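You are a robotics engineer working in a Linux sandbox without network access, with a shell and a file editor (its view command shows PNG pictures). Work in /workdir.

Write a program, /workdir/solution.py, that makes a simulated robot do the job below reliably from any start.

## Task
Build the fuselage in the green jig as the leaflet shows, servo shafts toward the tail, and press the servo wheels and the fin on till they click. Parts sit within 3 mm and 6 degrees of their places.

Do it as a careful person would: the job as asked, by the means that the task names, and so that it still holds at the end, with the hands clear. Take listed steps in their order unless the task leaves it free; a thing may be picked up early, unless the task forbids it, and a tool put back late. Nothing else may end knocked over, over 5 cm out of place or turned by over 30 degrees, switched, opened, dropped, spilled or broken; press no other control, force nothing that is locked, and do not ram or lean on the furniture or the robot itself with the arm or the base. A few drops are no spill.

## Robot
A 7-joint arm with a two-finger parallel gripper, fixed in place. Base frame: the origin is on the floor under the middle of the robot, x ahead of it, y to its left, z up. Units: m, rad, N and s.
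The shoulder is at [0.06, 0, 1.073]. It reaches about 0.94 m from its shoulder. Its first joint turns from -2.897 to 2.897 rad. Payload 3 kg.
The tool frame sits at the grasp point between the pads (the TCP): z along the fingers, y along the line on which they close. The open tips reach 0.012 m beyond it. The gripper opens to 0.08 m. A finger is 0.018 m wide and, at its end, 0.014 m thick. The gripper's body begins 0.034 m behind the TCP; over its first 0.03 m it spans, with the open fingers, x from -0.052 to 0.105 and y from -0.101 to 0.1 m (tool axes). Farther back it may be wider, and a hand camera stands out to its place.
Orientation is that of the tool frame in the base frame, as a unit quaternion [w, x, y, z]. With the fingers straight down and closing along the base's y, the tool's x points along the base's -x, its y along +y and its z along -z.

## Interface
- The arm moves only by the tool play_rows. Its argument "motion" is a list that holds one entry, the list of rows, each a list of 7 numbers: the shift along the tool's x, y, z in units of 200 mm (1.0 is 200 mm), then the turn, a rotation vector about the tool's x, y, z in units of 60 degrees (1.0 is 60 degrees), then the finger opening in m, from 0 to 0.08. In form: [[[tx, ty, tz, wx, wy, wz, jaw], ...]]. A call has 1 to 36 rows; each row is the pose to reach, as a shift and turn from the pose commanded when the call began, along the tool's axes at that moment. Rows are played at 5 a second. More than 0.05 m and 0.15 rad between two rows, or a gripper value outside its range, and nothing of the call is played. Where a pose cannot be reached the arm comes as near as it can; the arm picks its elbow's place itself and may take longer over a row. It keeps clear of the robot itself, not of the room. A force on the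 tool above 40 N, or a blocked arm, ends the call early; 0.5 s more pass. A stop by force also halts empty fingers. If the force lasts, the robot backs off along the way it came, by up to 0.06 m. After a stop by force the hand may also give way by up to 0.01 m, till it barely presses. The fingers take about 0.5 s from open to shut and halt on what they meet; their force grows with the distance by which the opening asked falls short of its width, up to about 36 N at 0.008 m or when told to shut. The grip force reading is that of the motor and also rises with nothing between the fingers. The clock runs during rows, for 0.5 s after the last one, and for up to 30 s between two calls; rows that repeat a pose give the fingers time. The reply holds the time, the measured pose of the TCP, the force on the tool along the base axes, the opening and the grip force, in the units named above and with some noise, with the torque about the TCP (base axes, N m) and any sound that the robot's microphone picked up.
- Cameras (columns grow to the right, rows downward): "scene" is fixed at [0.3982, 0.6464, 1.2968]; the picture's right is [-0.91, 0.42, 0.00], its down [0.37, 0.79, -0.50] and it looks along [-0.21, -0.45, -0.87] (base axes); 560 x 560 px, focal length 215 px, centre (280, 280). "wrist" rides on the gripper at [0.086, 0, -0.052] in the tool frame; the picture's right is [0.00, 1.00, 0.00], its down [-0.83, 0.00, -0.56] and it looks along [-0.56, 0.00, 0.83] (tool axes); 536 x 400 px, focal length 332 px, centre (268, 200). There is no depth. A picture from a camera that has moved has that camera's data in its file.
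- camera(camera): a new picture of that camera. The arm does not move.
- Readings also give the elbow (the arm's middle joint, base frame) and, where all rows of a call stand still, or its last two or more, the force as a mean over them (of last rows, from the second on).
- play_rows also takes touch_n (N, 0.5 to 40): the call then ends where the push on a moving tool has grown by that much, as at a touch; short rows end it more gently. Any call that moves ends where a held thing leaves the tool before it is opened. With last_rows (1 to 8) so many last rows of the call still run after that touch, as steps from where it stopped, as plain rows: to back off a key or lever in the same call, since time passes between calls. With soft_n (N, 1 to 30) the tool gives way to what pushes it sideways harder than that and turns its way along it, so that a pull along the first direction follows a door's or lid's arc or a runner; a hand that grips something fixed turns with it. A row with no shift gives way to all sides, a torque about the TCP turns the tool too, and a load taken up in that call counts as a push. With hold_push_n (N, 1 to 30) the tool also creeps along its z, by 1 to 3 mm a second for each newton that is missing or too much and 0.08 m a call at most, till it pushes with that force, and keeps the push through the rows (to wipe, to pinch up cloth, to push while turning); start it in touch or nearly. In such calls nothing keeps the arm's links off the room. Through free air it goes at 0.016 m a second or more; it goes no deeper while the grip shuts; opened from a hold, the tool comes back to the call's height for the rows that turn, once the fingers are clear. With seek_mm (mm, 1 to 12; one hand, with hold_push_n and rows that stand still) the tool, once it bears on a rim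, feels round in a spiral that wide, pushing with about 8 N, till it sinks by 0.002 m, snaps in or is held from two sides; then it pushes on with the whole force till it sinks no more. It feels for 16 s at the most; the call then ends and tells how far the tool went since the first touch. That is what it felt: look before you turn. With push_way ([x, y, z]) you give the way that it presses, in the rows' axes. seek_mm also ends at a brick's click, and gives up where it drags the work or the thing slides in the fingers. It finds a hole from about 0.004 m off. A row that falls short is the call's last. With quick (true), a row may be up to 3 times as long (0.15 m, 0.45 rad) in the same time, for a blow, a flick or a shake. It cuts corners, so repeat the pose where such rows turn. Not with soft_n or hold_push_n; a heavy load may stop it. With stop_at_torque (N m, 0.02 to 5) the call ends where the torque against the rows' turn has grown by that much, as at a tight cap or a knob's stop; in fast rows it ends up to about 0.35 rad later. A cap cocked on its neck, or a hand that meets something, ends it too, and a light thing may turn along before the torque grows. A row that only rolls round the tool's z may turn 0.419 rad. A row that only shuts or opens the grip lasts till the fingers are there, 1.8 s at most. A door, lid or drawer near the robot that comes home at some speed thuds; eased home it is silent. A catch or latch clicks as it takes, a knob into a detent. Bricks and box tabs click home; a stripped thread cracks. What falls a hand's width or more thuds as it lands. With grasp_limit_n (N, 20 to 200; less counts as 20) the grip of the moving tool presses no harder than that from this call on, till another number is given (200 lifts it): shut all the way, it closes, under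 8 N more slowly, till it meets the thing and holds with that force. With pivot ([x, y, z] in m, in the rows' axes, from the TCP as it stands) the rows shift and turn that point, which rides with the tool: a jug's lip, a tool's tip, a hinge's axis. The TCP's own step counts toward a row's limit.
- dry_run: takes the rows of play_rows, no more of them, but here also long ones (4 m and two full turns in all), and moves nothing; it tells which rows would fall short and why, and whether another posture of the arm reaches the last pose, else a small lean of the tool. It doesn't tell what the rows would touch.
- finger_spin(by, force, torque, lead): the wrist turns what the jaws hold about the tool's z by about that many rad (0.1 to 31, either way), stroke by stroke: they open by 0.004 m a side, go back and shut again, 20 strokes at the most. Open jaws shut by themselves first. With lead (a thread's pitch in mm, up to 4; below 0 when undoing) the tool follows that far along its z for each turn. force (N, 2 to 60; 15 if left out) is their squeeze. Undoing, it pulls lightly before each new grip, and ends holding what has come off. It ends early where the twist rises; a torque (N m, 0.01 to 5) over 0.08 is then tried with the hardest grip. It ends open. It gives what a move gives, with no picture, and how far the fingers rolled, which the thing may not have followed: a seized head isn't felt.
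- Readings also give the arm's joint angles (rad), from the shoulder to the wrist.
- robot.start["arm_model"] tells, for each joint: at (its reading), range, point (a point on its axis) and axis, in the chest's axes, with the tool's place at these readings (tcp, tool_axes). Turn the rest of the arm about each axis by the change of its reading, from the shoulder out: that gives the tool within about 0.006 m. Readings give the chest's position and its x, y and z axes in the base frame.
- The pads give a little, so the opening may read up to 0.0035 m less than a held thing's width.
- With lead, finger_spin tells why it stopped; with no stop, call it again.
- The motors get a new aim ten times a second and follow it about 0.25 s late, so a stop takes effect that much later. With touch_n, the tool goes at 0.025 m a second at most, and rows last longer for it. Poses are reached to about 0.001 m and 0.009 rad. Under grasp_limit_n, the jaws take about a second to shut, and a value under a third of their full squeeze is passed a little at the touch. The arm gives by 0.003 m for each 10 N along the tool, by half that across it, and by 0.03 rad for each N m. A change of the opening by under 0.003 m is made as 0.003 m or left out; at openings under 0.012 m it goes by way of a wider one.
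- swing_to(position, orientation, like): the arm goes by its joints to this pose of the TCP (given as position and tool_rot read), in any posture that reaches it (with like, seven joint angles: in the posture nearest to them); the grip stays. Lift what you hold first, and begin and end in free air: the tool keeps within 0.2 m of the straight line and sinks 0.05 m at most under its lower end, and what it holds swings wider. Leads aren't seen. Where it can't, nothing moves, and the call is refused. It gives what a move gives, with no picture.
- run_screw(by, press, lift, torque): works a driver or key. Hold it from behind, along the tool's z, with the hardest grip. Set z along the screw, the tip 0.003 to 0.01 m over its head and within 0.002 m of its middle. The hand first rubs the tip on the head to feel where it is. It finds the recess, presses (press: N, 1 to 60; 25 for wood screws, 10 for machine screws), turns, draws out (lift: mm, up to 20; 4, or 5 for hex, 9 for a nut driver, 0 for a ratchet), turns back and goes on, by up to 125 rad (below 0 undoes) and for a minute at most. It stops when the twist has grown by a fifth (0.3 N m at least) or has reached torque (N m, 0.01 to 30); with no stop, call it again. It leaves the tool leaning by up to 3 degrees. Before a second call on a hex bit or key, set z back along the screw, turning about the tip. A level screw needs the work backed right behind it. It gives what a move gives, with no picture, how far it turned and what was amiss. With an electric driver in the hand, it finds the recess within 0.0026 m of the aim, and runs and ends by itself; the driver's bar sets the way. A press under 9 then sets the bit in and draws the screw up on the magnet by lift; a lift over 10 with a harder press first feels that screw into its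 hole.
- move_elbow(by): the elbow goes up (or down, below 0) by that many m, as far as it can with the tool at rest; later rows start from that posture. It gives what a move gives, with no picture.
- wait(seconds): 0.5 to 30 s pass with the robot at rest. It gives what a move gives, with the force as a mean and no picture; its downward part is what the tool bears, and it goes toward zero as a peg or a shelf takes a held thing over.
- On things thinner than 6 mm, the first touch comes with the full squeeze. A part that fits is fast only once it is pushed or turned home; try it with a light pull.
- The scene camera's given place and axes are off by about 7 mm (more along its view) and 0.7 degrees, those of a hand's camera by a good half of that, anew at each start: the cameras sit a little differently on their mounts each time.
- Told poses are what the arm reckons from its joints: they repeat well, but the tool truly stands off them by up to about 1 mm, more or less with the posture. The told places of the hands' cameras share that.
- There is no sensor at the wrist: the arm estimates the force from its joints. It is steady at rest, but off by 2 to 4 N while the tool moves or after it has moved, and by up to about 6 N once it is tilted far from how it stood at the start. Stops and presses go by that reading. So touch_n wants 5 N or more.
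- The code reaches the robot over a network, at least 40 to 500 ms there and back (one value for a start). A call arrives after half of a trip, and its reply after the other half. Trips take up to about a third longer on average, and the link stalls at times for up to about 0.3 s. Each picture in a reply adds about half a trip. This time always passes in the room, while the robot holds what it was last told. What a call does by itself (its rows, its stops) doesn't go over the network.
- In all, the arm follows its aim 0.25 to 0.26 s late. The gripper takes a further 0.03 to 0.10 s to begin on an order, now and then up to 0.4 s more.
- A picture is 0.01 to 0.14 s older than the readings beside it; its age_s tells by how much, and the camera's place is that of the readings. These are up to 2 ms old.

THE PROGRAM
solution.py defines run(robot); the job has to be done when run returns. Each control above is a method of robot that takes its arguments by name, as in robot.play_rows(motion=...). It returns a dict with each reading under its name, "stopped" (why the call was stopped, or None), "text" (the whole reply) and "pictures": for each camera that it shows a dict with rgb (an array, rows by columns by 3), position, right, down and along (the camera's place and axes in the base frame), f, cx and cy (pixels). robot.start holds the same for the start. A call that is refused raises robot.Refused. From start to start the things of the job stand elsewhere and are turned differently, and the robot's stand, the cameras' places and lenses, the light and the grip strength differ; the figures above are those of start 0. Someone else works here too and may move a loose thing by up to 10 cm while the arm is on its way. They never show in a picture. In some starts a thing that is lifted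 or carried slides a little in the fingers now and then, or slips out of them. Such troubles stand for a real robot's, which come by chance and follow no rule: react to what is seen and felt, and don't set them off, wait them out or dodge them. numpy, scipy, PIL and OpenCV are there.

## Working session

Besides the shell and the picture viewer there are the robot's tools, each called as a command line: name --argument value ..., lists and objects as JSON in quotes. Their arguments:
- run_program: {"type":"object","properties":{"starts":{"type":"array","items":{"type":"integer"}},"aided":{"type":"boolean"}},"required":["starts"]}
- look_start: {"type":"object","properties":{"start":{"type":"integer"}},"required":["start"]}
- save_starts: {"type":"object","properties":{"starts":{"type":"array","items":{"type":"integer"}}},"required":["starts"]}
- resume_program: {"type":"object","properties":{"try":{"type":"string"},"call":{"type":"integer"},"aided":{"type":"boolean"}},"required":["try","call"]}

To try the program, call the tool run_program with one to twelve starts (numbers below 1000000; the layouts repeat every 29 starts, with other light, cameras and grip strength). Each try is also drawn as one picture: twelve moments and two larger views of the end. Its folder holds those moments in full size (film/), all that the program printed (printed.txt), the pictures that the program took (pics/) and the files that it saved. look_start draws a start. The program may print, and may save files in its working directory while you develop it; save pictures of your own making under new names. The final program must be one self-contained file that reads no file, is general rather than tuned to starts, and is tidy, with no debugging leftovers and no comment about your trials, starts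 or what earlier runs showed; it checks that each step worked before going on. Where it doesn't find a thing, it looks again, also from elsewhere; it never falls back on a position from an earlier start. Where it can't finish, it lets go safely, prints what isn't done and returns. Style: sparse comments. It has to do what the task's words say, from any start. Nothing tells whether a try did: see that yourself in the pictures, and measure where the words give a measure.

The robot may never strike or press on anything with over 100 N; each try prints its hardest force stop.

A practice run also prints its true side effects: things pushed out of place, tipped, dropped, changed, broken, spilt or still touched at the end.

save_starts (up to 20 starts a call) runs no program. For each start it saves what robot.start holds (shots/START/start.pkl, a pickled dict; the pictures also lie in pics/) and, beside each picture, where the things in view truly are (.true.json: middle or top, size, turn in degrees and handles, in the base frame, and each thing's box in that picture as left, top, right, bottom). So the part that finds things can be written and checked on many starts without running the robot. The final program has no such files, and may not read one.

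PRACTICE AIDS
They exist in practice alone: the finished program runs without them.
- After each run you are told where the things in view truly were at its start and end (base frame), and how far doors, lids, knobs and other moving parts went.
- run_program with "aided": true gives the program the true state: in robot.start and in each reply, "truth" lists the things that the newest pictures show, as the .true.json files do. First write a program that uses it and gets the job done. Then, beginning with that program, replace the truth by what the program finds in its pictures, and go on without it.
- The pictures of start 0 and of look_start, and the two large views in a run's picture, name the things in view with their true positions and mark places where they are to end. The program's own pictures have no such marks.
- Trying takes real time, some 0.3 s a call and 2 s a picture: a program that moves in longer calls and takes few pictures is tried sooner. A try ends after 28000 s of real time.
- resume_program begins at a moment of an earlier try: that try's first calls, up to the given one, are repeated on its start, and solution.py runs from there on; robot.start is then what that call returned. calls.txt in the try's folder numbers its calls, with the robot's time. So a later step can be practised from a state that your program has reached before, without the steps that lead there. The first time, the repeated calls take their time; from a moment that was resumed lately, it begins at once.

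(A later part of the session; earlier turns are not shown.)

```bash
cd /workdir; cat src/i_build.py
```

```text
# ---------------------------------------------------------------- building

SQUARING = ((252, 68), (39, 63))
BODY = (*FORMERS, 'side', 'servo plate', 'servo', 'servo wheel')
NEEDS_SQUARE = ('boom', 'servo plate', 'dowel', 'hatch')


def in_hand(part, tool, grasped, clues, others):
    """Where a held part is, and whether it has slid since it was grasped. A dowel pivots easily between the pads."""
    shape, pivots = part.shape, part.axis == 1

    def sighting(T, sink=0.25, pitch=0.4):
        prior = tool_prior(inv(tool) @ T, (0.3, 0.6, sink), (0.5, 3 if pivots else pitch, 0.5))
        return Sighting(shape, T, clues, others, prior, (4, 2.5, 2.5) if pivots else (6, 4, 2.5))

    def slides(pitches):
        poses = np.array([shift(*-drop * upward(tool)) @ tool @ turn(EY, pitch) @ grasped
                          for drop in np.arange(-6, 30) for pitch in pitches])
        return poses[np.argsort(-Scorer(shape, clues, 0.7, 1500)(poses))[:4]]

    firm = sighting(tool @ grasped)
    slid = max((sighting(T, 1) for T in slides([0])), key=lambda s: s.quality)
    log('  firm', firm.edges, firm.colours, 'slid', slid.edges, slid.colours, apart(firm.pose, slid.pose)[0])  # dev
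    if slid.edges > firm.edges + 0.1 and slid.colours > firm.colours - 0.1:
        firm = slid
    if firm.edges < 0.35:
        slid = max((sighting(T, 1, 2) for T in slides(range(-45, 46, 3))), key=lambda s: s.quality)
        log('  pivot', slid.edges, slid.colours, apart(firm.pose, slid.pose))  # dev
        if slid.edges > firm.edges + 0.2:
            firm = slid
    return firm.pose, max(apart(tool @ grasped, firm.pose)) > 2


class Fitting:
    """The last few centimetres of the held part's way home."""

    def __init__(self, bench, way):
        self.bench, self.arm, self.part, self.way = bench, bench.arm, bench.held, way
        # A dowel that comes in low jams in its hole; one that comes in high does not.
        self.high = 0.7 * EZ * (self.part.axis == 1)
        tree, self.bases = cKDTree(self.part.cloud(self.part.goal)), {}
        for base in bench.parts:
            if base.placed and base.name in self.part.rests_on:
                points = base.shape.cloud[tree.query(base.cloud(base.goal))[0] < 3]
                if len(points):
                    self.bases[base] = points.mean(0)

    def offsets(self):
        """How far the parts that hold this one are off their goals, where they hold it."""
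        return np.array([apply(b.pose, p) - apply(b.goal, p) for b, p in self.bases.items()] or [np.zeros(3)])

    def short_of(self, distance):
        return shift(*self.offsets().mean(0) + self.high - distance * self.way) @ self.part.goal @ inv(self.bench.hold)

    def missing(self):
        return self.way @ (self.short_of(0) - self.bench.tool)[:3, 3]

    def line_up(self):
        bench, travel = self.bench, self.part.travel
        for looks in range(5):
            if bench.sight(self.bases):
                bench.glide(shift(z=15) @ self.short_of(travel + 9))
            elif not bench.glide(self.short_of(travel + (2 if looks else 9))):
                bench.rise(15)
            elif looks:
                log('lined up', difference(self.short_of(travel + 2), bench.tool))  # dev
                return
        raise Trouble(f'the {self.part.name} cannot be lined up')

    def push(self, distance, force=9, pace=1.2):
        path = [self.short_of(d) for d in (self.missing() - 0.8, distance)]
        if self.arm.follow([self.bench.told(T) for T in path], pace, touch_n=force) and self.missing() > distance + 0.8:
            self.bench.glide(shift(*self.way * (distance - self.missing())) @ self.bench.tool, 20)
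        self.bench.mind_grip()
        log('pushed', self.missing(), self.arm.force, difference(self.short_of(0), self.bench.tool))  # dev

    def bear_down(self, force, **options):
        way = list(map(float, self.way @ self.bench.tool[:3, :3]))
        aim = self.arm.aim if options else self.bench.told(self.short_of(self.missing()))
        self.arm.play([aim] * 5, hold_push_n=force, push_way=way, **options)
        self.bench.mind_grip()
        log('bore', force, options, self.missing(), self.arm.force, difference(self.short_of(0), self.bench.tool))  # dev

    def lower(self):
        short = 2.3 if self.part.clicks else 1.5
        self.push(-2.7)
        if self.missing() > short:
            self.bench.sight()
        if self.missing() > short:
            self.bear_down(10 if self.part.clicks else 12, seek_mm=3)
            self.bear_down(3)
        travel = self.part.travel
        return self.missing() <= (min(travel - 1, 6) if self.part.clicks else np.clip(travel - 5, short, 5))

    def press(self):
        """Pushes harder and harder till the part clicks, then eases off."""
        snaps, forces = self.arm.snaps, []
        down = self.lower()
        for force in (15, 20, 25, 30, 30) if down else ():
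            if self.arm.snaps == snaps:
                self.bear_down(force)
                forces.append(force)
        for force in [*forces[-3::-2], 4]:
            self.bear_down(force)
        self.part.clicked = self.arm.snaps > snaps
        return down or self.part.clicked

    def enter(self, before, after):
        """Goes a little way into a hole and looks whether that has pushed the sides along."""
        for high in (0.7, 1.5, 0.2):
            self.high = high * EZ
            self.push(before, pace=3)
            self.bench.sight(self.bases)
            earlier = self.offsets()
            self.push(after)
            stuck = self.missing() > after + 2
            self.bench.sight(self.bases, 2.5)
            log('entered', stuck, self.offsets() - earlier)  # dev
            if not stuck and ((self.offsets() - earlier) @ self.way).max() < 3:
                return True
            self.withdraw(before + 4)
            self.bench.sight(self.bases, 2.5)
        return False

    def thread(self):
        if not (self.enter(85, 68) and self.enter(23, 10)):
            return False
        self.push(self.offsets().mean(0) @ self.way)
        return self.missing() < 3

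    def withdraw(self, distance):
        ease = 0.6 * EZ * (self.part.axis == 1)
        path = [shift(*ease - self.way * back) @ self.bench.tool for back in (1, distance - self.missing())]
        self.arm.follow([self.bench.told(T) for T in path], 2, touch_n=20)
        self.bench.mind_grip()


class Handler(Bench):
    """Takes hold of parts, and puts them in or down."""

    def feel_down(self, goal, beyond, way=-EZ):
        """The slow end of a move that may end on something. Tells whether it did."""
        return not self.glide(shift(*beyond * way) @ goal, 7 if beyond else 10, 2)

    def grasp(self, part, hold, views):
        self.arm.set_jaw(hold.opening)
        grasp, width = part.pose @ hold.twin @ hold.grip.tool, hold.grip.width
        self.failures.append(grasp)
        self.travel(shift(*30 * upward(grasp)) @ grasp)
        view, others = self.look(), self.bodies(part)
        now = Sighting(part.shape, part.pose, self.clues([view], part), others, stiffness(0.7, 1))
        log('pre-grasp', now.edges, now.colours, difference(part.pose, now.pose))  # dev
        if now.quality < 0.35 and not np.allclose(part.doubted, grasp[:3, 3], atol=6):
            note('moved', self, [view], part)  # dev
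            part.doubted = self.failures.pop()[:3, 3]
            raise Trouble(f'the {part.name} has moved')
        part.pose = Fit(part.shape, part.pose, [*views, view], others, part.prior + stiffness(2, 2), (4, 2.5)).pose
        note('pre-grasp', self, [view], part)  # dev
        grasp = part.pose @ hold.twin @ hold.grip.tool
        up = upward(grasp)
        room = self.room(part)
        low = max(room.gap([grasp], finger_points(jaw), 0)[0] for jaw in (width, hold.opening)) < 2
        if not self.glide(shift(*18 * up) @ grasp):
            raise Trouble(f'the hand met something by the {part.name}')
        touched = self.feel_down(grasp, 5 * low, -up)
        high = up @ (self.tool - grasp)[:3, 3]
        log('down', low, touched, self.tool[2, 3], self.arm.force, difference(self.tool, grasp))  # dev
        if high > 2.5:
            raise Trouble(f'the fingers met something by the {part.name}')
        if touched or low:
            self.glide(shift(*max(0.9, -high - 1.2) * up) @ self.tool, 20)
        x, _, z, _, pitch, _ = difference(self.tool, grasp)
        self.arm.set_jaw(0)
        self.arm.rest()
        log('gripped', self.arm.width, width, self.arm.force, difference(self.tool, grasp))  # dev
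        if not max(width - 4, 0.7) < self.arm.width < width + (6 if hold.rough else 1.5):
            self.arm.set_jaw(hold.opening)
            raise Trouble(f'the grip on the {part.name} failed')
        self.failures.pop()
        self.held, self.held_width = part, self.arm.width
        self.hold = self.grasped = pose((x, 0, z), rotation(pitch * EY)) @ inv(hold.grip.tool)
        self.taken = Plan(hold, self.tool @ self.hold, hold.opening, 0, part.pose)

    def sight(self, bases=(), play=0.5):
        """Measures the held part in the hand, and those that it is to rest on. Tells whether it slid."""
        part, view = self.held, self.look()
        tool = self.tool
        part.pose, slid = in_hand(part, tool, self.grasped, self.clues([view]), self.bodies())
        log('in hand', slid, adjoint(self.hold) @ difference(tool @ self.grasped, part.pose))  # dev
        self.hold = inv(tool) @ part.pose
        if slid:
            self.grasped = self.hold
        for base in bases:
            others = self.bodies(base) + [(part.shape, part.pose)]
            fit = Fit(base.shape, base.pose, [view], others, stiffness((0.5, play, 0.2), (0.6 * play, 0.3, 0.3)), (8 * play, 2.5))
            base.pose = fit.pose
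            log('base', base.name, fit.score, difference(base.goal, base.pose))  # dev
        note('sight', self, [view], part)  # dev
        return slid

    def seat(self, plan):
        part = self.held
        fitting = Fitting(self, part.way(plan.hold.grip))
        insert = fitting.press if part.clicks else fitting.thread if part.axis == 1 else fitting.lower
        self.failures.append(fitting.short_of(0))
        self.travel(shift(z=13) @ fitting.short_of(part.travel + 9))
        for _ in range(3):
            fitting.line_up()
            if insert():
                self.failures.pop()
                self.centre()
                return self.release(plan.opening)
            fitting.withdraw(part.travel + 12)
        raise Trouble(f'the {part.name} does not go in')

    def centre(self):
        """Takes up the play that the held part, and all that it sits in, has in the jig."""
        for _ in range(2):
            middle = self.held.shape.middle
            off = (apply(self.held.goal, middle) - apply(self.tool @ self.hold, middle)) * (1, 1, 0)
            log('centre', off)  # dev
            if np.linalg.norm(off) < 1 or not self.glide(shift(*off) @ self.tool, 8, 1):
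                return

    def release(self, opening):
        self.held.pose, self.held = self.tool @ self.hold, None
        self.arm.set_jaw(opening)
        if self.tool[2, 2] > -0.9:
            self.glide(self.tool @ shift(z=-BACK_OUT))
        self.rise(30)

    def set_down(self, plan):
        part = self.held
        self.failures.append(plan.target @ inv(self.hold))
        self.travel(shift(z=25) @ plan.target @ inv(self.hold))
        self.failures.pop()
        self.sight()
        self.glide(shift(z=15) @ plan.target @ inv(self.hold))
        self.feel_down(plan.target @ inv(self.hold), 5)
        log('set down', difference(plan.target, self.tool @ self.hold))  # dev
        self.release(plan.opening)
        part.pose = plan.rest

    def let_go(self):
        """Frees the hand after a step that went wrong. What it holds is parked, or put back where it was."""
        for attempt in range(3):
            try:
                if self.held:
                    self.set_down(attempt < 2 and Planner(self, self.held).parking([self.taken.hold]) or self.taken)
                if self.arm.width < 1:
                    self.arm.set_jaw(12)
                return self.rise(30 * (self.tool[2, 3] < 110))
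            except Exception as trouble:
                log('TROUBLE again', trouble)  # dev
                print('Setback:', trouble)
        if self.held:
            self.arm.follow([self.told(shift(z=-self.tool[2, 3]) @ self.tool)], 3, touch_n=7)
            self.held.pose, self.held = self.tool @ self.hold, None
            self.arm.set_jaw(self.held_width + 14)
            self.arm.follow([self.told(shift(z=40) @ self.tool)], touch_n=20)

    def upright_tool(self, position, yaws):
        """The easiest pose with the fingers down at a place."""
        tools = np.array([shift(*position) @ turn(EZ, yaw) @ DOWN for yaw in yaws])
        return tools[(self.effort(tools) + 9 * (self.room().gap(tools, PALM.cloud, 4) < 2)).argmin()]

    def thumb(self, part):
        """Presses a part that has not clicked yet with the shut fingertips."""
        cloud = part.cloud()
        top = cloud[cloud[:, 2] > cloud[:, 2].max() - 1].mean(0)
        tool = self.upright_tool(top + TIP * EZ, range(0, 360, 45))
        self.arm.set_jaw(0)
        self.travel(shift(z=8) @ tool)
        self.feel_down(tool, 4)
        snaps = self.arm.snaps
        for force in (15, 20, 25, 30, 30):
            if self.arm.snaps == snaps:
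                self.arm.play([self.told(shift(z=self.tool[2, 3] - tool[2, 3]) @ tool)] * 5, hold_push_n=force)
        self.arm.follow([self.told(shift(z=40) @ self.tool)], 8)
        part.clicked = self.arm.snaps > snaps

    def square(self):
        """Shuts the jaws to the fuselage's width at both ends, which stands its sides up and centres it."""
        for x, z in SQUARING:
            tool = self.upright_tool((x, 0, z), (0, 180))
            self.arm.set_jaw(80)
            self.travel(shift(z=35) @ tool)
            self.look()
            for y in (0, 2.5, -2.5):
                self.glide(shift(0, y, 20) @ tool)
                if self.glide(shift(y=y) @ tool, 7, 2):
                    for left, jaw in enumerate((76, 72.5, 69, 65.5), -3):
                        self.arm.set_jaw(jaw)
                        if y:
                            self.glide(shift(y=-y * left / 3) @ tool, 10, 1)
                    log('squared', x, y, self.arm.width, self.arm.force)  # dev
                    break
            self.arm.set_jaw(80)
            self.rise(35)
        for part in self.parts:
            if part.placed and part.name in BODY:
                x, _, z = apply(part.pose, part.shape.middle) - apply(part.goal, part.shape.middle)
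                part.pose = shift(x, 0, z) @ part.goal

    def even_dowels(self):
        """Pushes the dowels to the middle from either side, each with the edge of one finger."""
        self.square()
        self.arm.set_jaw(42)
        for sign in (-1, 1):
            tool = self.upright_tool((135, sign * 59.4, 76), (90, -90))
            self.travel(shift(0, sign * 22, 30) @ tool)
            self.look()
            if self.glide(shift(y=sign * 22) @ tool, 7):
                self.glide(tool, 7, 2)
                log('evened', difference(tool, self.tool), self.arm.force)  # dev
            self.glide(shift(y=sign * 6) @ self.tool, 20)
            self.rise(35)
        for part in self.parts:
            if part.axis == 1 and part.seated():
                part.pose = part.goal


class Builder(Handler):
    """Takes the parts one by one and puts them in their places."""

    def remeasure(self, part, views):
        """Finds a part near its place, trying the ways in which it has play. Tells whether it is seen."""
        clues, others = best_views(self.clues(views, part), part.shape, part.pose), self.bodies(part)
        guesses, prior = [part.pose] + [shift(y=y) @ part.goal for y in (-2.5, 0, 2.5)], stiffness(1.5, 2)
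        if part.name == 'side':
            guesses += [T @ turn(EX, -4 * np.sign(part.goal[1, 3])) for T in guesses[1:]]
        if part.axis == 1:
            guesses, prior = [shift(0, y, -0.5) @ part.goal for y in range(-15, 16, 3)], stiffness((0.5, 1.5, 0.2), 0.5)
        seen = max((Sighting(part.shape, T, clues, others, prior) for T in guesses), key=lambda s: s.quality)
        part.pose = part.tidy(seen.pose)
        log('check', part.name, seen.edges, seen.colours, difference(part.goal, part.pose))  # dev
        return seen.found

    def check(self, part):
        """Tells whether the part is seen in its place."""
        views = [self.look()]
        self.aim_camera(part.marks(part.goal), 160 + 0.35 * part.size, 0, 0 if part.axis == 1 else 40, part)
        views.append(self.look())
        found = self.remeasure(part, views)
        note('check', self, views, part)  # dev
        return found and part.within(2.2, 4.5)

    def nudge(self, part, views):
        """Shifts a part that sits a little off, without lifting it."""
        hold = min(Planner(self, part).holds(part.grips), key=lambda h: h.cost, default=None)
        if hold is None:
            raise Trouble(f'the {part.name} cannot be gripped')
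        self.grasp(part, hold, views)
        self.centre()
        self.release(hold.opening)

    def carry(self, part, plan, views):
        """Takes the part to the plan's target, which is its place or one on the way there."""
        home = np.allclose(plan.target, part.goal)
        log('plan' if home else 'aside', part.name, plan.target, plan.hold.grip.tool, plan.hold.grip.width, plan.hold.opening, plan.opening, plan.hold.rough, plan.cost)  # dev
        self.grasp(part, plan.hold, views)
        if part.threaded():
            self.unthread()
        elif self.setbacks and part.way_out() is not None:
            self.work_loose(part.way_out())
        self.rise(25)
        if home:
            self.seat(plan)
            if part.axis == 1:
                self.even_dowels()
            part.placed = self.check(part) and part.clicked == part.clicks
        else:
            self.set_down(plan)

    def unthread(self):
        """Draws the held dowel out of its hole, along its own axis."""
        outward = np.sign(self.tool[1, 3])
        axis = self.held.pose[:3, 1] * outward * np.sign(self.held.pose[1, 1])
        inner = (outward * self.held.cloud()[:, 1]).min()
        self.glide(shift(*axis * (40 - inner) / abs(axis[1])) @ self.tool, 20, 2)

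    def work_loose(self, way):
        """Draws the held part sideways, with a steady pull if need be, for as long as it follows."""
        start, direction, gone = self.tool, unit(way), [0.0]
        if self.glide(shift(*way) @ start, 12, 2):
            return
        while gone[-1] < np.linalg.norm(way) + 2 and (len(gone) < 6 or gone[-1] > gone[-5] + 0.3):
            rows = [self.told(shift(*gone[-1] * direction) @ start)] * 36
            self.arm.play(rows, hold_push_n=30, push_way=list(map(float, direction @ start[:3, :3])))
            self.mind_grip()
            gone.append(direction @ (self.tool - start)[:3, 3])
            log('loose', gone[-1], self.arm.force, self.arm.width, difference(start, self.tool))  # dev

    def move_aside(self, part):
        views = self.inspect(part)
        plan = Planner(self, part).staging()
        return self.carry(part, plan, views) if plan else self.make_room(part)

    def make_room(self, part):
        """Moves the nearest loose thing that keeps the hand from the part."""
        tree = cKDTree(part.cloud()[:, :2])
        distances = {other: tree.query(other.cloud()[::9, :2])[0].min() for other in self.known(part) if not other.placed}
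        for other in sorted(distances, key=distances.get)[:4]:
            planner = Planner(self, part, other)
            if distances[other] < 110 and (planner.direct() or planner.staging()) and Planner(self, other).staging():
                return self.move_aside(other)
        raise Trouble(f'the {part.name} cannot be gripped')

    def in_the_way(self, part):
        """The loose parts that lie on this one, or where an earlier part has to go."""
        below, blockers = Room([part.cloud()]), []
        for other in self.known(part):
            points = other.cloud()[::3]
            under = below.height(points, 1)
            covers = (under > 0).sum() > 3 and np.median((points[:, 2] - under)[under > 0]) > 0
            sites = [p.cloud(p.goal) for p in self.parts[:self.parts.index(other)] if not p.placed]
            high = [(site, points[points[:, 2] > site[:, 2].min() - 4]) for site in sites]
            if not other.placed and (covers or any(
                    (cKDTree(site[:, :2]).query(mine[:, :2])[0] < 6).any() for site, mine in high)):
                blockers.append(other)
        return blockers

    def shut_in(self, part):
        """The loose parts that the hand gets at now, but not once this one is in its place."""
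        site, later = cKDTree(part.cloud(part.goal)[:, :2]), self.parts.index(part) + 1
        near = [p for p in self.known(part) if not p.placed and site.query(p.cloud()[::9, :2])[0].min() < 90]
        return [p for p in near if not Planner(self, p, built=later).all_holds() and Planner(self, p).staging()]

    def advance(self, part):
        """One step toward having the part in its place."""
        blockers = part.pose is not None and self.in_the_way(part) or self.shut_in(part)
        if blockers:
            return self.move_aside(max(blockers, key=lambda p: p.cloud()[:, 2].min()))
        views = self.inspect(part)
        if part.seated():
            if part.clicks and not part.clicked:
                self.thumb(part)
            elif part.axis == 1:
                self.even_dowels()
                part.placed = self.check(part)
            elif part.within(2.2, 5):
                part.placed = True
            else:
                self.nudge(part, views)
            return
        planner = Planner(self, part)
        plan = planner.direct()
        misfit = part.error()[0] < 25 and part.name in NEEDS_SQUARE
        if plan is None or plan.cost > 7 or misfit:
            detour = planner.staging()
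            plan = detour if detour and (plan is None or misfit or detour.cost < plan.cost - 1) else plan
        if plan is None:
            return self.make_room(part)
        if part.name in NEEDS_SQUARE and np.allclose(plan.target, part.goal) and not misfit:
            self.square()
        self.carry(part, plan, views)

    def attempt(self, step, *arguments):
        """Runs a step, and frees the hand if it goes wrong. Tells whether it worked."""
        try:
            step(*arguments)
            return True
        except Exception as trouble:
            log('TROUBLE', trouble, '' if isinstance(trouble, Trouble) else traceback.format_exc())  # dev
            print('Setback:', trouble)
            self.setbacks += 1
            self.let_go()
            return False

    def place(self, part):
        self.setbacks = 0
        for _ in range(16):
            if part.placed or self.setbacks > 6:
                break
            checkpoint(self, part)  # dev
            self.attempt(self.advance, part)
        return part.placed

    def review(self):
        """Looks over the whole fuselage and returns the parts that are out of place."""
        views = self.views(REVIEW)
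        for part in self.parts:
            self.remeasure(part, views)
        note('review', self, views, part)  # dev
        return [part for part in self.parts if not part.within(2.2, 4.5)]

    def build(self):
        """Builds the fuselage, and returns the parts that are not in their places."""
        if not all(self.place(part) for part in self.parts):
            return [part for part in self.parts if not part.placed]
        checkpoint(self, self.parts[-1])  # dev
        for _ in range(3):
            astray = self.review()
            log('astray', [p.name for p in astray])  # dev
            if not astray:
                return []
            if any(part.name in BODY for part in astray):
                self.attempt(self.square)
            for part in astray:
                if part.name in ('dowel', 'hatch', 'fin', 'tailplane'):
                    part.placed = False
                    self.place(part)
        return [part for part in self.review() if not part.within(3, 6)]


def run(robot):
    builder = restore(robot) or Builder(robot)  # dev
    if dev_build(builder): return  # dev
    try:
        builder.take_stock(builder.find_jig())
        missing = builder.build()
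    except Exception as trouble:
        print('Stopped:', trouble)
        missing = [part for part in builder.parts if not part.placed]
        builder.let_go()
    print('Not done: ' + ', '.join(part.name for part in missing) if missing else 'The fuselage is built.')
```

```bash
cd /workdir; cat src/f_parts.py src/h_plan.py
```

```text
# ---------------------------------------------------------------- the parts and their places

PAD = np.array(list(itertools.product(np.arange(-8.5, 9), [0], np.arange(-8.5, 12))))
HALF_TURN = turn(EZ, 180)
FORMERS = ('firewall', 'window former', 'forked former', 'low former')
BOXY = ('battery', 'receiver', 'boom', 'servo')
SEARCH_ORDER = (*FORMERS, 'dowel', 'tailplane', 'fin', 'hatch', 'battery', 'servo', 'side', 'boom', 'servo plate',
                'receiver', 'servo wheel')
RESTS_ON = {'side': FORMERS, 'boom': ('low former',), 'servo plate': ('side',), 'servo': ('servo plate',),
            'servo wheel': ('servo',), 'dowel': ('side',), 'tailplane': ('boom',), 'fin': ('boom',)}


class Grip:
    """A way to hold a part: the tool's pose in the part's frame, and the width between the pads."""

    def __init__(self, tool, width, cost):
        self.tool, self.width, self.cost = tool, width, cost


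def out_of_sight(shape, tool):
    """The share of a held shape that lies behind the fingers, where the hand's camera misses it."""
    x, _, z = apply(inv(tool), shape.cloud[::20]).T
    return (x + 2.1 * z < -24).mean()


def tool_axes(across, down):
    return pose(axes=np.array([np.cross(across, down), across, down]).T)


def rated(shape, tools, width, cost):
    """Grips for those tool poses whose pads both meet the shape, either way round. Much contact is cheap."""
    tools = np.array(tools)
    touching = [shape.contains(place_all(tools, PAD + side * (width / 2 - 0.7) * EY).reshape(-1, 3)) for side in (-1, 1)]
    areas = (touching[0] & touching[1]).reshape(len(tools), -1).sum(1)
    wider = shape.contains(place_all(tools, finger_points(width + 1)[::2]).reshape(-1, 3)).reshape(len(tools), -1).any(1)
    levers = np.linalg.norm(tools[:, :3, 3] - shape.middle, axis=1)
    return [Grip(tool @ flip, width, cost + 0.6 * math.log(1 + 100 / area) + lever / 80 + out_of_sight(shape, tool @ flip))
            for tool, area, lever in zip(tools, areas * ~wider, levers) if area > 2 for flip in (np.eye(4), HALF_TURN)]


def grips(shape, across, width, spots, backs=(0,), pitches=range(-60, 61, 10), cost=0.0):
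    """Grips that shut across an axis, aimed at the spots and drawn back from them."""
    return rated(shape, [shift(*spot) @ tool_axes(across, EX if across[2] else -EZ) @ turn(EY, pitch) @ shift(z=-back)
                         for spot in spots for pitch in pitches for back in backs], width, cost)


def low_grips(shape, across, width, spots, downs=(-EZ,), pitches=range(-50, 51, 10), cost=0.0):
    """Grips whose fingertips, at the spots, just clear what the shape lies on."""
    tools = []
    for down, spot, pitch, clearance in itertools.product(downs, spots, pitches, (0.6, 1.6)):
        tool = shift(*spot) @ tool_axes(across, down) @ turn(EY, pitch) @ shift(z=-TIP)
        lowest = apply(tool, [(-9, 0, TIP), (9, 0, TIP)])
        lowest = lowest[lowest @ down > (lowest @ down).max() - 0.01].mean(0)
        tools.append(shift(*spot - lowest + down * ((shape.corners @ down).max() - clearance - down @ spot)) @ tool)
    return rated(shape, tools, width, cost)


class Part:
    """One piece of the kit. It goes home along a straight line of the given length."""

    def __init__(self, name, shape, holds, goal, travel, twins=(), home=None, clicks=False, axis=None, faces=()):
        self.name, self.shape, self.grips, self.goal, self.travel = name, shape, holds, goal, travel
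        self.twins = [np.eye(4), *twins]
        self.home, self.clicks, self.axis = home, clicks, axis
        self.faces = [np.eye(4), *faces]
        self.rests_on, self.labelled = RESTS_ON.get(name, ()), name in ('battery', 'receiver')
        self.size = (shape.high - shape.low).max()
        self.pose, self.prior, self.placed, self.clicked = None, None, False, False
        self.doubted = np.zeros(3)

    def cloud(self, T=None):
        return apply(self.pose if T is None else T, self.shape.cloud)

    def marks(self, T):
        return self.cloud(T)[::len(self.shape.cloud) // 16]

    def way(self, grip):
        """The direction in which it goes home. A dowel goes sideways, held by its end and under the camera."""
        if self.axis != 1:
            return -EZ
        way = -np.sign(grip.tool[1, 3]) * EY
        return way if abs(grip.tool[1, 3]) > 42 and way @ grip.tool[:3, 0] > 0 and way @ grip.tool[:3, 2] > -0.1 else None

    def tidy(self, T):
        """Of the poses that look the same as T, the one that is turned most like the goal."""
        if self.axis is not None:
            axis = T[:3, self.axis]
            x = unit(np.cross(axis, EZ) + 0.03 * np.cross(axis, np.cross(EX, axis)) * (self.axis == 2))
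            T = pose(T[:3, 3], np.array([x, axis, np.cross(x, axis)] if self.axis == 1 else [x, np.cross(axis, x), axis]).T)
        return max((T @ twin for twin in self.twins), key=lambda other: np.trace(other) + 3 * other[2, 2])

    def error(self):
        """How far the part is from its goal, in mm and degrees."""
        distance = np.linalg.norm(apply(self.pose, self.shape.middle) - apply(self.goal, self.shape.middle))
        if self.axis is None:
            return distance, apart(self.goal, self.pose)[1]
        return distance, math.acos(min(self.pose[self.axis, self.axis], 1)) / DEG

    def threaded(self):
        """Whether it is a dowel that sticks in a hole."""
        near = np.abs(self.cloud() - self.goal[:3, 3]) < (6, 33, 6)
        return self.axis == 1 and near.all(1).any()

    def way_out(self):
        """The shortest level shift that frees it from a fixture on which it is wedged, or None."""
        core = apply(self.pose, self.shape.skin - 1.3 * self.shape.skin_normal)[::5]
        if FIXTURES.contains(core).mean() < 0.04:
            return None
        ways = (length * turn(EZ, yaw)[:3, 0] for length in range(2, 50, 2) for yaw in range(0, 360, 30))
        return next((way for way in ways if not FIXTURES.contains(core + way).any()), None)

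    def seated(self):
        """Whether it sits in its place, though maybe not yet true."""
        x, y, z = np.abs(apply(self.pose, self.shape.middle) - apply(self.goal, self.shape.middle))
        if self.axis == 1:
            return x < 5 and y < 18 and z < 6 and self.error()[1] < 8
        return self.clicked or x < 5 and y < 5 and z < 1.2 + self.clicks and self.error()[1] < 5

    def within(self, mm, degrees):
        return self.pose is not None and (np.array(self.error()) < (mm, degrees)).all()


def kit():
    """The parts in the leaflet's order."""
    all_round, slight = range(-180, 180, 10), range(-30, 31, 10)
    on_side, on_end = [turn(EX, 90), turn(EX, -90)], [turn(EY, 90), turn(EY, -90)]
    parts = []
    for name, shape, goal in (('battery', Shape(battery()), shift(45, 0, 35)),
                              ('receiver', Shape(receiver(), 1.5), shift(135, 0, 40))):
        length, width, _ = 2 * shape.high
        holds = grips(shape, EX, length, [(0, 0, 0)], range(0, 25, 3), all_round, length / 200)
        holds += grips(shape, EY, width, [(0, 0, 0)], range(0, 37, 3), all_round, width / 200)
        parts.append(Part(name, shape, holds, goal, 9, [HALF_TURN], faces=[*on_side, *on_end, turn(EX, 180)]))
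    for name, prisms, x, rack in zip(FORMERS, formers(), SLOTS, (97, 321, -15, 209)):
        shape = Shape(prisms)
        top = shape.high[2]
        holds = grips(shape, EX, 3, [(0, y, top - depth) for y in (-22, 0, 22) for depth in (4, 8, 14, 20)], pitches=slight)
        holds += grips(shape, EY, 58.4, [(0, 0, top - 8)], (0, 4, 8), cost=3)
        holds += grips(shape, EX, 3, [(0, 0, top / 2)], range(14, 45, 6), range(-180, 180, 20), 3)
        holds += low_grips(shape, EY, 58.4, [(0, 0, max(top - 18, 43))], (EX, -EX), range(-55, 56, 5), 3)
        holds += low_grips(shape, EY, 36, [(0, 0, 2)], (EX, -EX), range(-30, 31, 15), 3)
        holds += low_grips(shape, EZ, top - 12, [(0, y, top / 2 + 6) for y in (-29, 29)], (EX, -EX), (-15, 0, 15), 3)
        parts.append(Part(name, shape, holds, shift(x, 0, 5), 11, [HALF_TURN], shift(rack, 105, 4) @ turn(EZ, 90),
                          faces=on_end))
    shape = Shape(side())
    holds = grips(shape, EY, 3, [(x, 0, z) for x in (-20, 0, 20) for z in (52, 58)], pitches=slight)
    holds += grips(shape, EY, 3, [(x, 0, 39) for x in (-120, -95, -70, 65, 120)], pitches=range(-40, 41, 10))
    holds += low_grips(shape, EX, 34, [(45, 0, 23.5)], (EY, -EY), (-50, -45, -40, 40, 45, 50), 3)
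    holds += low_grips(shape, EZ, 45, [(x, 0, 22.5) for x in (-100, -70)], (EY, -EY), (-15, 0, 15), 3)
    holds += low_grips(shape, EZ, 66, [(x, 0, 33) for x in (-20, 0, 20)], (EY, -EY), slight, 3)
    parts += [Part('side', shape, holds, shift(135, y, 16), 25, faces=on_side) for y in (31, -31)]
    shape = Shape(boom())
    holds = grips(shape, EY, 10, [(x, 0, 0) for x in range(-130, 100, 15)], (0, 3, 6, 8, 10), range(-40, 41, 10))
    holds += grips(shape, EZ, 10, [(x, 0, 0) for x in range(-130, 100, 45)], (3, 8), all_round, 2)
    holds += grips(shape, EY, 10, [(x, 0, 0) for x in range(-130, 100, 45)], (3, 8), range(150, 211, 15), 2)
    holds += grips(shape, EX, 14, [(-60, 0, 0)], (18, 19, 20), all_round, 2)
    parts.append(Part('boom', shape, holds, shift(330, 0, 43), 18, home=shift(115, -98, 25), faces=on_side))
    shape = Shape(servo_plate(), 1.5)
    holds = grips(shape, EX, 52, [(0, y, 0) for y in (-12, 0, 12)], (4, 7, 9), range(-30, 31, 5))
    holds += low_grips(shape, EX, 52, [(0, y, 0) for y in (-20, -10, 0, 10, 20)], pitches=range(-45, 46, 5))
    holds += grips(shape, EY, 73, [(0, 0, 0)], (4, 7, 9), range(-30, 31, 5), 1)
    holds += low_grips(shape, EY, 73, [(0, 0, 0)], pitches=range(-45, 46, 5), cost=1)
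    holds += grips(shape, EZ, 3, [(0, 0, 0)], (18, 24, 30), range(-180, 180, 15), 3)
    parts.append(Part('servo plate', shape, holds, shift(225, 0, 60.5), 7, [HALF_TURN, turn(EX, 180), turn(EY, 180)]))
    shape = Shape(servo(), 1.2)
    holds = grips(shape, EX, 22.8, [(0, 0, 5)], (9.7, 11), range(-40, 41, 10))
    holds += grips(shape, EY, 11.8, [(0, 0, 3), (0, 0, -5)], (0, 5, 10, 13), all_round, 0.7)
    holds += grips(shape, EX, 32, [(0, 0, 1)], (0, 3, 6, 9), all_round, 0.7)
    holds += low_grips(shape, EX, 32, [(0, 0, z) for z in (-2, 1, 4)], (EY, -EY), range(-55, 56, 5), 0.7)
    parts += [Part('servo', shape, holds, shift(225, y, 62), 16, faces=on_side) for y in (17, -17)]
    shape = Shape(wheel(), 1.2)
    holds = grips(shape, EX, 21, [(0, 0, 7.2)], (4, 6, 8, 10), range(-70, 71, 10))
    holds += grips(shape, EX, 21, [(0, 0, 7.2)], (5, 9), [*range(-130, -79, 10), *range(80, 131, 10)], 1)
    holds += low_grips(shape, EX, 21, [(0, 0, 7.2)], (EZ,), range(-50, 51, 5), 1)
    holds = [Grip(turn(EZ, a) @ g.tool, g.width, g.cost) for g in holds for a in range(0, 180, 30)]
    parts += [Part('servo wheel', shape, holds, shift(230.5, y, 74), 4, [turn(EZ, a) for a in range(30, 360, 30)],
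                   clicks=True, axis=2, faces=[turn(EX, a) for a in (41, 90, 180)]) for y in (17, -17)]
    shape = Shape(dowel())
    holds = grips(shape, EX, 6, [(0, y, 0) for y in (-46, -44, 44, 46)], (1, 3), range(-20, 21, 10))
    holds += low_grips(shape, EX, 6, [(0, y, 0) for y in (-40, -12, 0, 12, 40)], pitches=slight)
    parts += [Part('dowel', shape, holds, shift(135 + x, 0, 72), 83, [HALF_TURN], shift(410, y, 19) @ turn(EZ, 90),
                   axis=1) for x, y in zip(DOWEL_HOLES, (-80, -120))]
    shape = Shape(hatch())
    holds = grips(shape, EY, 36, [(x, 0, 12) for x in (0, 8, 16, 24)], (6, 8, 10, 13), range(-50, 51, 10))
    holds += grips(shape, EY, 65, [(x, 0, 1.5) for x in (-25, 0, 25)], (6, 9, 11), range(-50, 51, 10), 1)
    holds += grips(shape, EY, 65, [(x, 0, 1.5) for x in (-30, 0, 30)], (5, 9), range(60, 301, 10), 2)
    holds += grips(shape, EX, 72, [(0, y, -2.5) for y in (-24, 0, 24)], (10, 12, 14), range(120, 241, 10), 2)
    parts.append(Part('hatch', shape, holds, shift(39.3, 0, 61), 5, faces=[turn(EY, 110), turn(EY, 180)]))
    shape = Shape(tailplane())
    holds = grips(shape, EX, 58, [(0, y, 0) for y in (-8, 0, 8)], (4, 6, 8, 10), range(-45, 46, 5))
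    holds += low_grips(shape, EX, 58, [(0, 0, 0)], pitches=range(-45, 46, 5))
    parts.append(Part('tailplane', shape, holds, shift(465, 0, 53), 13, [turn(EX, 180)], shift(410, -185, 14) @ turn(EZ, 90)))
    shape = Shape(fin())
    holds = grips(shape, EY, 4, [(x, 0, z) for x in (8, 15) for z in (53, 60)], pitches=slight)
    root = Shape([box('red', -24, 29.5, -3, 3, 6, 16)])
    holds += grips(root, EX, 53.5, [(2.75, y, 11) for y in (-4, -2, 0, 2, 4)], (7, 9), range(-140, 141, 5), 2)
    parts.append(Part('fin', shape, holds, shift(465, 0, 55), 9, home=shift(600, 115, 4), clicks=True,
                      faces=[turn(EX, 94), turn(EX, -94)]))
    return parts


# ---------------------------------------------------------------- planning a move

Hold = collections.namedtuple('Hold', 'grip twin cost opening rough')
Plan = collections.namedtuple('Plan', 'hold target opening cost rest')
REGRIP = 2.0
BACK_OUT = 10
# play of each finger, room around it, price
PLAYS = ((7, 4, 0), (11, 2, 0.2), (7, 1, 0.4), (4.5, 1, 0.6), (3, 1, 1.2), (21, 2, 0.5))


def upward(tool):
    """The direction nearest to straight up that runs along the pads."""
    return unit(EZ - tool[2, 1] * tool[:3, 1])


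def grounded(part, attitude):
    """The part in this attitude, on the table at the origin."""
    return shift(*-apply(attitude, part.shape.middle)[:2], -part.cloud(attitude)[:, 2].min()) @ attitude


def slants(part, face):
    """The attitudes from which the part, once let go, falls onto a face; each with its price."""
    def height(T):
        return apply(grounded(part, T), part.shape.centre)[2]

    ways = [face]
    for axis in (EX, EY, -EX, -EY):
        brink = 3 * np.argmax(np.r_[np.diff([height(turn(axis, angle) @ face) for angle in range(3, 85, 3)]), 0] <= 0)
        ways += [turn(axis, angle) @ face for angle in (8, 15, 25, 35, 50, 60, 68) if angle < brink - 1]
    return [(T, apart(face, T)[1] / 15 + max(height(T) - height(face), 0) / 6) for T in ways]


def tightness(room, part, poses, tools, widths, leaving=False):
    """For each of a part's poses and each tool on it: how tight it is there (inf: no room), and the opening.

    The poses differ in place and heading only. Fingers that leave back out of a window before they rise.
    """
    own, first, placed = Room([part.cloud(poses[0])]), poses[0] @ tools, poses[:, None] @ tools
    lean = np.arccos(np.clip(-first[:, 2, 2], -1, 1)) / DEG
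    fine = (lean < 62) & (np.abs(first[:, 2, 1]) < 0.7)
    fine[fine] = own.gap(first[fine], PALM.corners, 4) > 2
    fine[fine] = own.gap(first[fine], PALM.cloud, 4) > 2
    fine = np.tile(fine, (len(poses), 1))
    for points in (PALM.corners, PALM.cloud):
        fine[fine] = room.gap(placed[fine], points, 4) > 2
    costs, openings = np.full(fine.shape, np.inf), np.zeros(fine.shape)
    below = np.zeros(fine.shape)
    for width in set(widths[fine.any(0)]):
        rest = fine & (widths == width)
        below[rest] = room.gap(placed[rest], finger_points(width), 0)
        rest &= below > 0.1
        for play, margin, price in PLAYS[:-1] if leaving else PLAYS:
            opening = np.clip(width + 2 * play, 12, 80)
            free = rest.any(0)
            free[free] = own.gap(first[free] @ shift(z=-BACK_OUT * (leaving and part.name == 'side')), finger_points(opening - 3), 0) > 0
            fits = rest & free
            fits[fits] = room.gap(placed[fits], finger_points(opening), margin) > 0.1
            fits[fits] = room.gap(placed[fits], finger_points(width + play), 0) > 0.1
            costs[fits], openings[fits] = price, opening
            rest &= ~fits
    return costs + (lean / 35) ** 2 + 0.4 * (below < 2), openings


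@functools.cache
def handling(part):
    """Per grip, on a bare table: the cost of taking the part off each face, and of each way to lay it there."""
    tools, widths = np.array([g.tool for g in part.grips]), np.array([g.width for g in part.grips])

    def cost(T, leaving=False):
        return tightness(Room([np.zeros((1, 3))]), part, T[None], tools, widths, leaving)[0][0]

    taking = [np.min([cost(grounded(part, face @ twin)) for twin in part.twins], 0) + [g.cost for g in part.grips] for face in part.faces]
    laying = [(shift(z=height) @ grounded(part, T), k, price + height / 3) for k, face in enumerate(part.faces)
              for T, price in slants(part, face) for height in ((0, 4, 9) if part.size < 25 and price < 1 else (0,))]
    return taking, [(T, k, price, cost(T, True)) for T, k, price in laying]


class Planner:
    """Finds grips for one part among all else that is on the bench."""

    def __init__(self, bench, part, *ignored, built=0):
        self.bench, self.part = bench, part
        self.room = bench.room(part, *ignored, built=built)
        self.later = bench.room(part, *ignored, built=bench.parts.index(part))

    def rate(self, poses, grips, twin=np.eye(4), room=None, leaving=False):
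        """For the part at each pose and each grip on it: how awkward it is (inf: impossible), and the opening."""
        bench, room, poses = self.bench, room or self.room, np.asarray(poses)
        tools = twin @ np.array([g.tool for g in grips])
        costs, openings = tightness(room, self.part, poses, tools, np.array([g.width for g in grips]), leaving)
        fine = np.isfinite(costs)
        if fine.any():
            hands = (poses[:, None] @ tools)[fine]
            marks = place_all(poses, self.part.marks(np.eye(4)))[np.nonzero(fine)[0]]
            costs[fine] += (bench.effort(hands) + room.hidden(marks, (hands @ bench.mount)[:, :3, 3] + 25 * EZ)
                            + np.where(off_walls(place_all(hands, PALM_HULL), 14), 0, np.inf))
        return costs, openings

    def holds(self, grips, axis=EZ, skew=0):
        """The ways to take the part from where it lies.

        With a skew the pads meet it at that angle and turn it roughly square as they shut.
        """
        part = self.part
        spin, found = turn(axis @ part.pose[:3, :3], skew), []
        for twin in part.twins if grips else ():
            pads = place_all(twin @ np.array([g.tool for g in grips]), 5 * EZ[None])[:, 0]
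            twins = np.tile(spin @ twin, (len(grips), 1, 1))
            twins[:, :3, 3] += pads - pads @ spin[:3, :3].T
            (costs,), (openings,) = self.rate([part.pose], grips, twins)
            if skew and axis[2]:
                costs[self.room.gap(part.pose @ twins, part.shape.cloud[::7], 0) < -1.5] = np.inf
            found += [Hold(grip, T, cost + grip.cost + (skew / 22) ** 2 + bool(skew), opening, bool(skew))
                      for grip, T, cost, opening in zip(grips, twins, costs, openings) if np.isfinite(cost)]
        return found

    def all_holds(self):
        part = self.part
        holds = self.holds(part.grips)
        if min((hold.cost for hold in holds), default=np.inf) < 3:
            return holds
        if part.size < 90 and part.axis is None:
            holds += [hold for skew in (-40, -28, -15, 15, 28, 40) for hold in self.holds(part.grips, EZ, skew)]
        for k in (0, 1) if part.name in BOXY else ():
            slope = math.asin(np.clip(part.pose[2, k], -1, 1)) / DEG
            if 3 < abs(slope) < 25:
                across = [grip for grip in part.grips if abs(grip.tool[k, 1]) > 0.9]
                holds += self.holds(across, unit(np.cross(EZ, part.pose[:3, k])), slope)
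        return holds

    def best(self, holds, targets, onward=0.0):
        """The cheapest plan with one of these holds and one of these targets."""
        if not len(holds) or not len(targets):
            return None
        costs, openings = self.rate(targets, [hold.grip for hold in holds], leaving=True)
        costs = costs + [hold.cost for hold in holds] + np.reshape(onward, (-1, 1))
        i, j = np.unravel_index(costs.argmin(), costs.shape)
        return Plan(holds[j], targets[i], openings[i, j], costs[i, j], targets[i]) if np.isfinite(costs[i, j]) else None

    def final_costs(self, room=None):
        """Per grip: the cost of putting the part in its place with it."""
        barred = [0 if self.part.way(g) is not None else np.inf for g in self.part.grips]
        return self.rate([self.part.goal], self.part.grips, room=room, leaving=True)[0][0] + barred

    def direct(self):
        grips = [g for g, cost in zip(self.part.grips, self.final_costs()) if np.isfinite(cost)]
        return self.best(self.holds(grips), [self.part.goal])

    def home_is_free(self):
        part = self.part
        loose = Room([other.cloud() for other in self.bench.known(part)])
        if part.home is None or part is not self.bench.held and max(apart(part.pose, part.home)) < 5:
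            return False
        return loose.gap([part.home], part.shape.cloud, 3)[0] > 0

    def outlook(self):
        """Works back from the goal over a bare table.

        Gives the ways to lay the part down, as (pose let go, pose at rest, price, cost per grip from there on),
        and per grip the cost of the rest of the way once it is held.
        """
        part, prices = self.part, np.array([g.cost for g in self.part.grips])
        taking, laying = handling(part)
        final = self.final_costs(self.later)
        if self.home_is_free():
            racked = self.rate([part.home], part.grips)[0][0]
            final = np.minimum(final, racked + REGRIP + (racked + prices + final).min())
        ahead = final
        for _ in range(3):
            worth = [REGRIP + (costs + ahead).min() for costs in taking]
            ahead = np.min([final, *(price + costs + worth[k] for _, k, price, costs in laying)], 0)
        return [(T, grounded(part, part.faces[k]), price, price + costs + worth[k]) for T, k, price, costs in laying], ahead

    def onward(self, poses, ahead, most=16):
        """Per pose at rest: the cost of taking the part from there to its goal when its turn comes."""
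        part, bare, costs = self.part, Room([np.zeros((1, 3))]), []
        grips = [g for g, cost in zip(part.grips, ahead) if np.isfinite(cost)]
        rest = np.array([g.cost for g in grips]) + ahead[np.isfinite(ahead)]
        for twin in part.twins[:4] if grips else ():
            free = tightness(bare, part, poses[:1] @ twin, np.array([g.tool for g in grips]), np.array([g.width for g in grips]))
            picks = varied(grips, free[0][0] + rest, most if len(poses) > 1 else 200)
            if picks:
                costs.append((self.rate(poses, [grips[k] for k in picks], twin, self.later)[0] + rest[picks]).min(1))
        return REGRIP + np.min(costs or [np.full(len(poses), np.inf)], 0)

    def spots(self, lying, tools, count=60):
        """Places on bare table for the part as it lies at the origin, where one of the tools fits; the best first."""
        footprint = self.part.cloud(lying)[::len(self.part.shape.cloud) // 100] * (1, 1, 0)
        places = np.array([shift(x, y) for x in range(-170, 680, 15) for y in range(-230, 330, 15)])
        places = (places[:, None] @ np.array([turn(EZ, yaw) for yaw in range(0, 360, 30)])).reshape(-1, 4, 4)
        for points in (footprint[::12], footprint):
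            spread = place_all(places, points)[..., :2]
            on_table = ((spread > TABLE.low[:2] + 30) & (spread < TABLE.high[:2] - 30)).all((1, 2))
            places = places[on_table & (self.room.gap(places, points, 8) >= 0)]
        hands = (places[:, None] @ lying @ tools).reshape(-1, 4, 4)
        fits = (self.room.gap(hands, PALM.corners, 4) > 2) & off_walls(place_all(hands, PALM_HULL), 14)
        places = places[fits.reshape(len(places), len(tools)).any(1)]
        reach = np.linalg.norm(self.bench.told(places)[:, :2, 3] - self.bench.arm.kinematics.point[0, :2], axis=1)
        cost = ((reach - 550) / 200) ** 2 + sum(self.room.gap(places, footprint, margin) < 0 for margin in (16, 30))
        due = next(p for p in self.bench.parts if not p.placed)
        if due is not self.part and due.pose is not None:
            cost += 3 * (np.linalg.norm(places[:, :2, 3] - due.pose[:2, 3], axis=1) < 130 + self.part.size / 2)
        picks = np.argsort(cost + RANDOM.random(len(places)))[:count]
        return places[picks], cost[picks] / 3

    def parking(self, holds):
        """The best plan that lays the part in its rack or on free ground, so that it can be taken on from there."""
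        part, plans = self.part, []
        layings, ahead = self.outlook()
        if self.home_is_free():
            plans.append(self.best(holds, [part.home], self.onward(part.home[None], ahead)))
        index = [part.grips.index(hold.grip) for hold in holds]
        taking = np.array([hold.cost for hold in holds])
        layings = [(*way, taking + costs[index]) for *way, costs in layings]
        for T, rest, price, costs in sorted(layings, key=lambda way: min(way[-1], default=0))[:5]:
            mine = [holds[k] for k in varied([hold.grip for hold in holds], costs, 16)]
            if mine and costs.min() < min((plan.cost for plan in filter(None, plans)), default=np.inf) - 1:
                places, crowding = self.spots(T, np.array([hold.grip.tool for hold in mine[:6]]))
                plan = len(places) and self.best(mine, places @ T, self.onward(places @ rest, ahead) + crowding + price)
                if plan:
                    plans.append(plan._replace(rest=plan.target @ inv(T) @ rest))
        return min(filter(None, plans), key=lambda plan: plan.cost, default=None)

    def staging(self):
        return self.parking(self.all_holds())


def varied(grips, costs, most):
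    """The indices of the cheapest grips that are not much alike."""
    picks = []
    for k in np.argsort(costs)[:np.isfinite(costs).sum()]:
        tool = grips[k].tool
        if all(np.abs(tool - grips[j].tool)[:3, 3].max() > 8 or np.abs(tool - grips[j].tool)[:3, :3].max() > 0.12 for j in picks):
            picks.append(k)
        if len(picks) == most:
            break
    return picks
```

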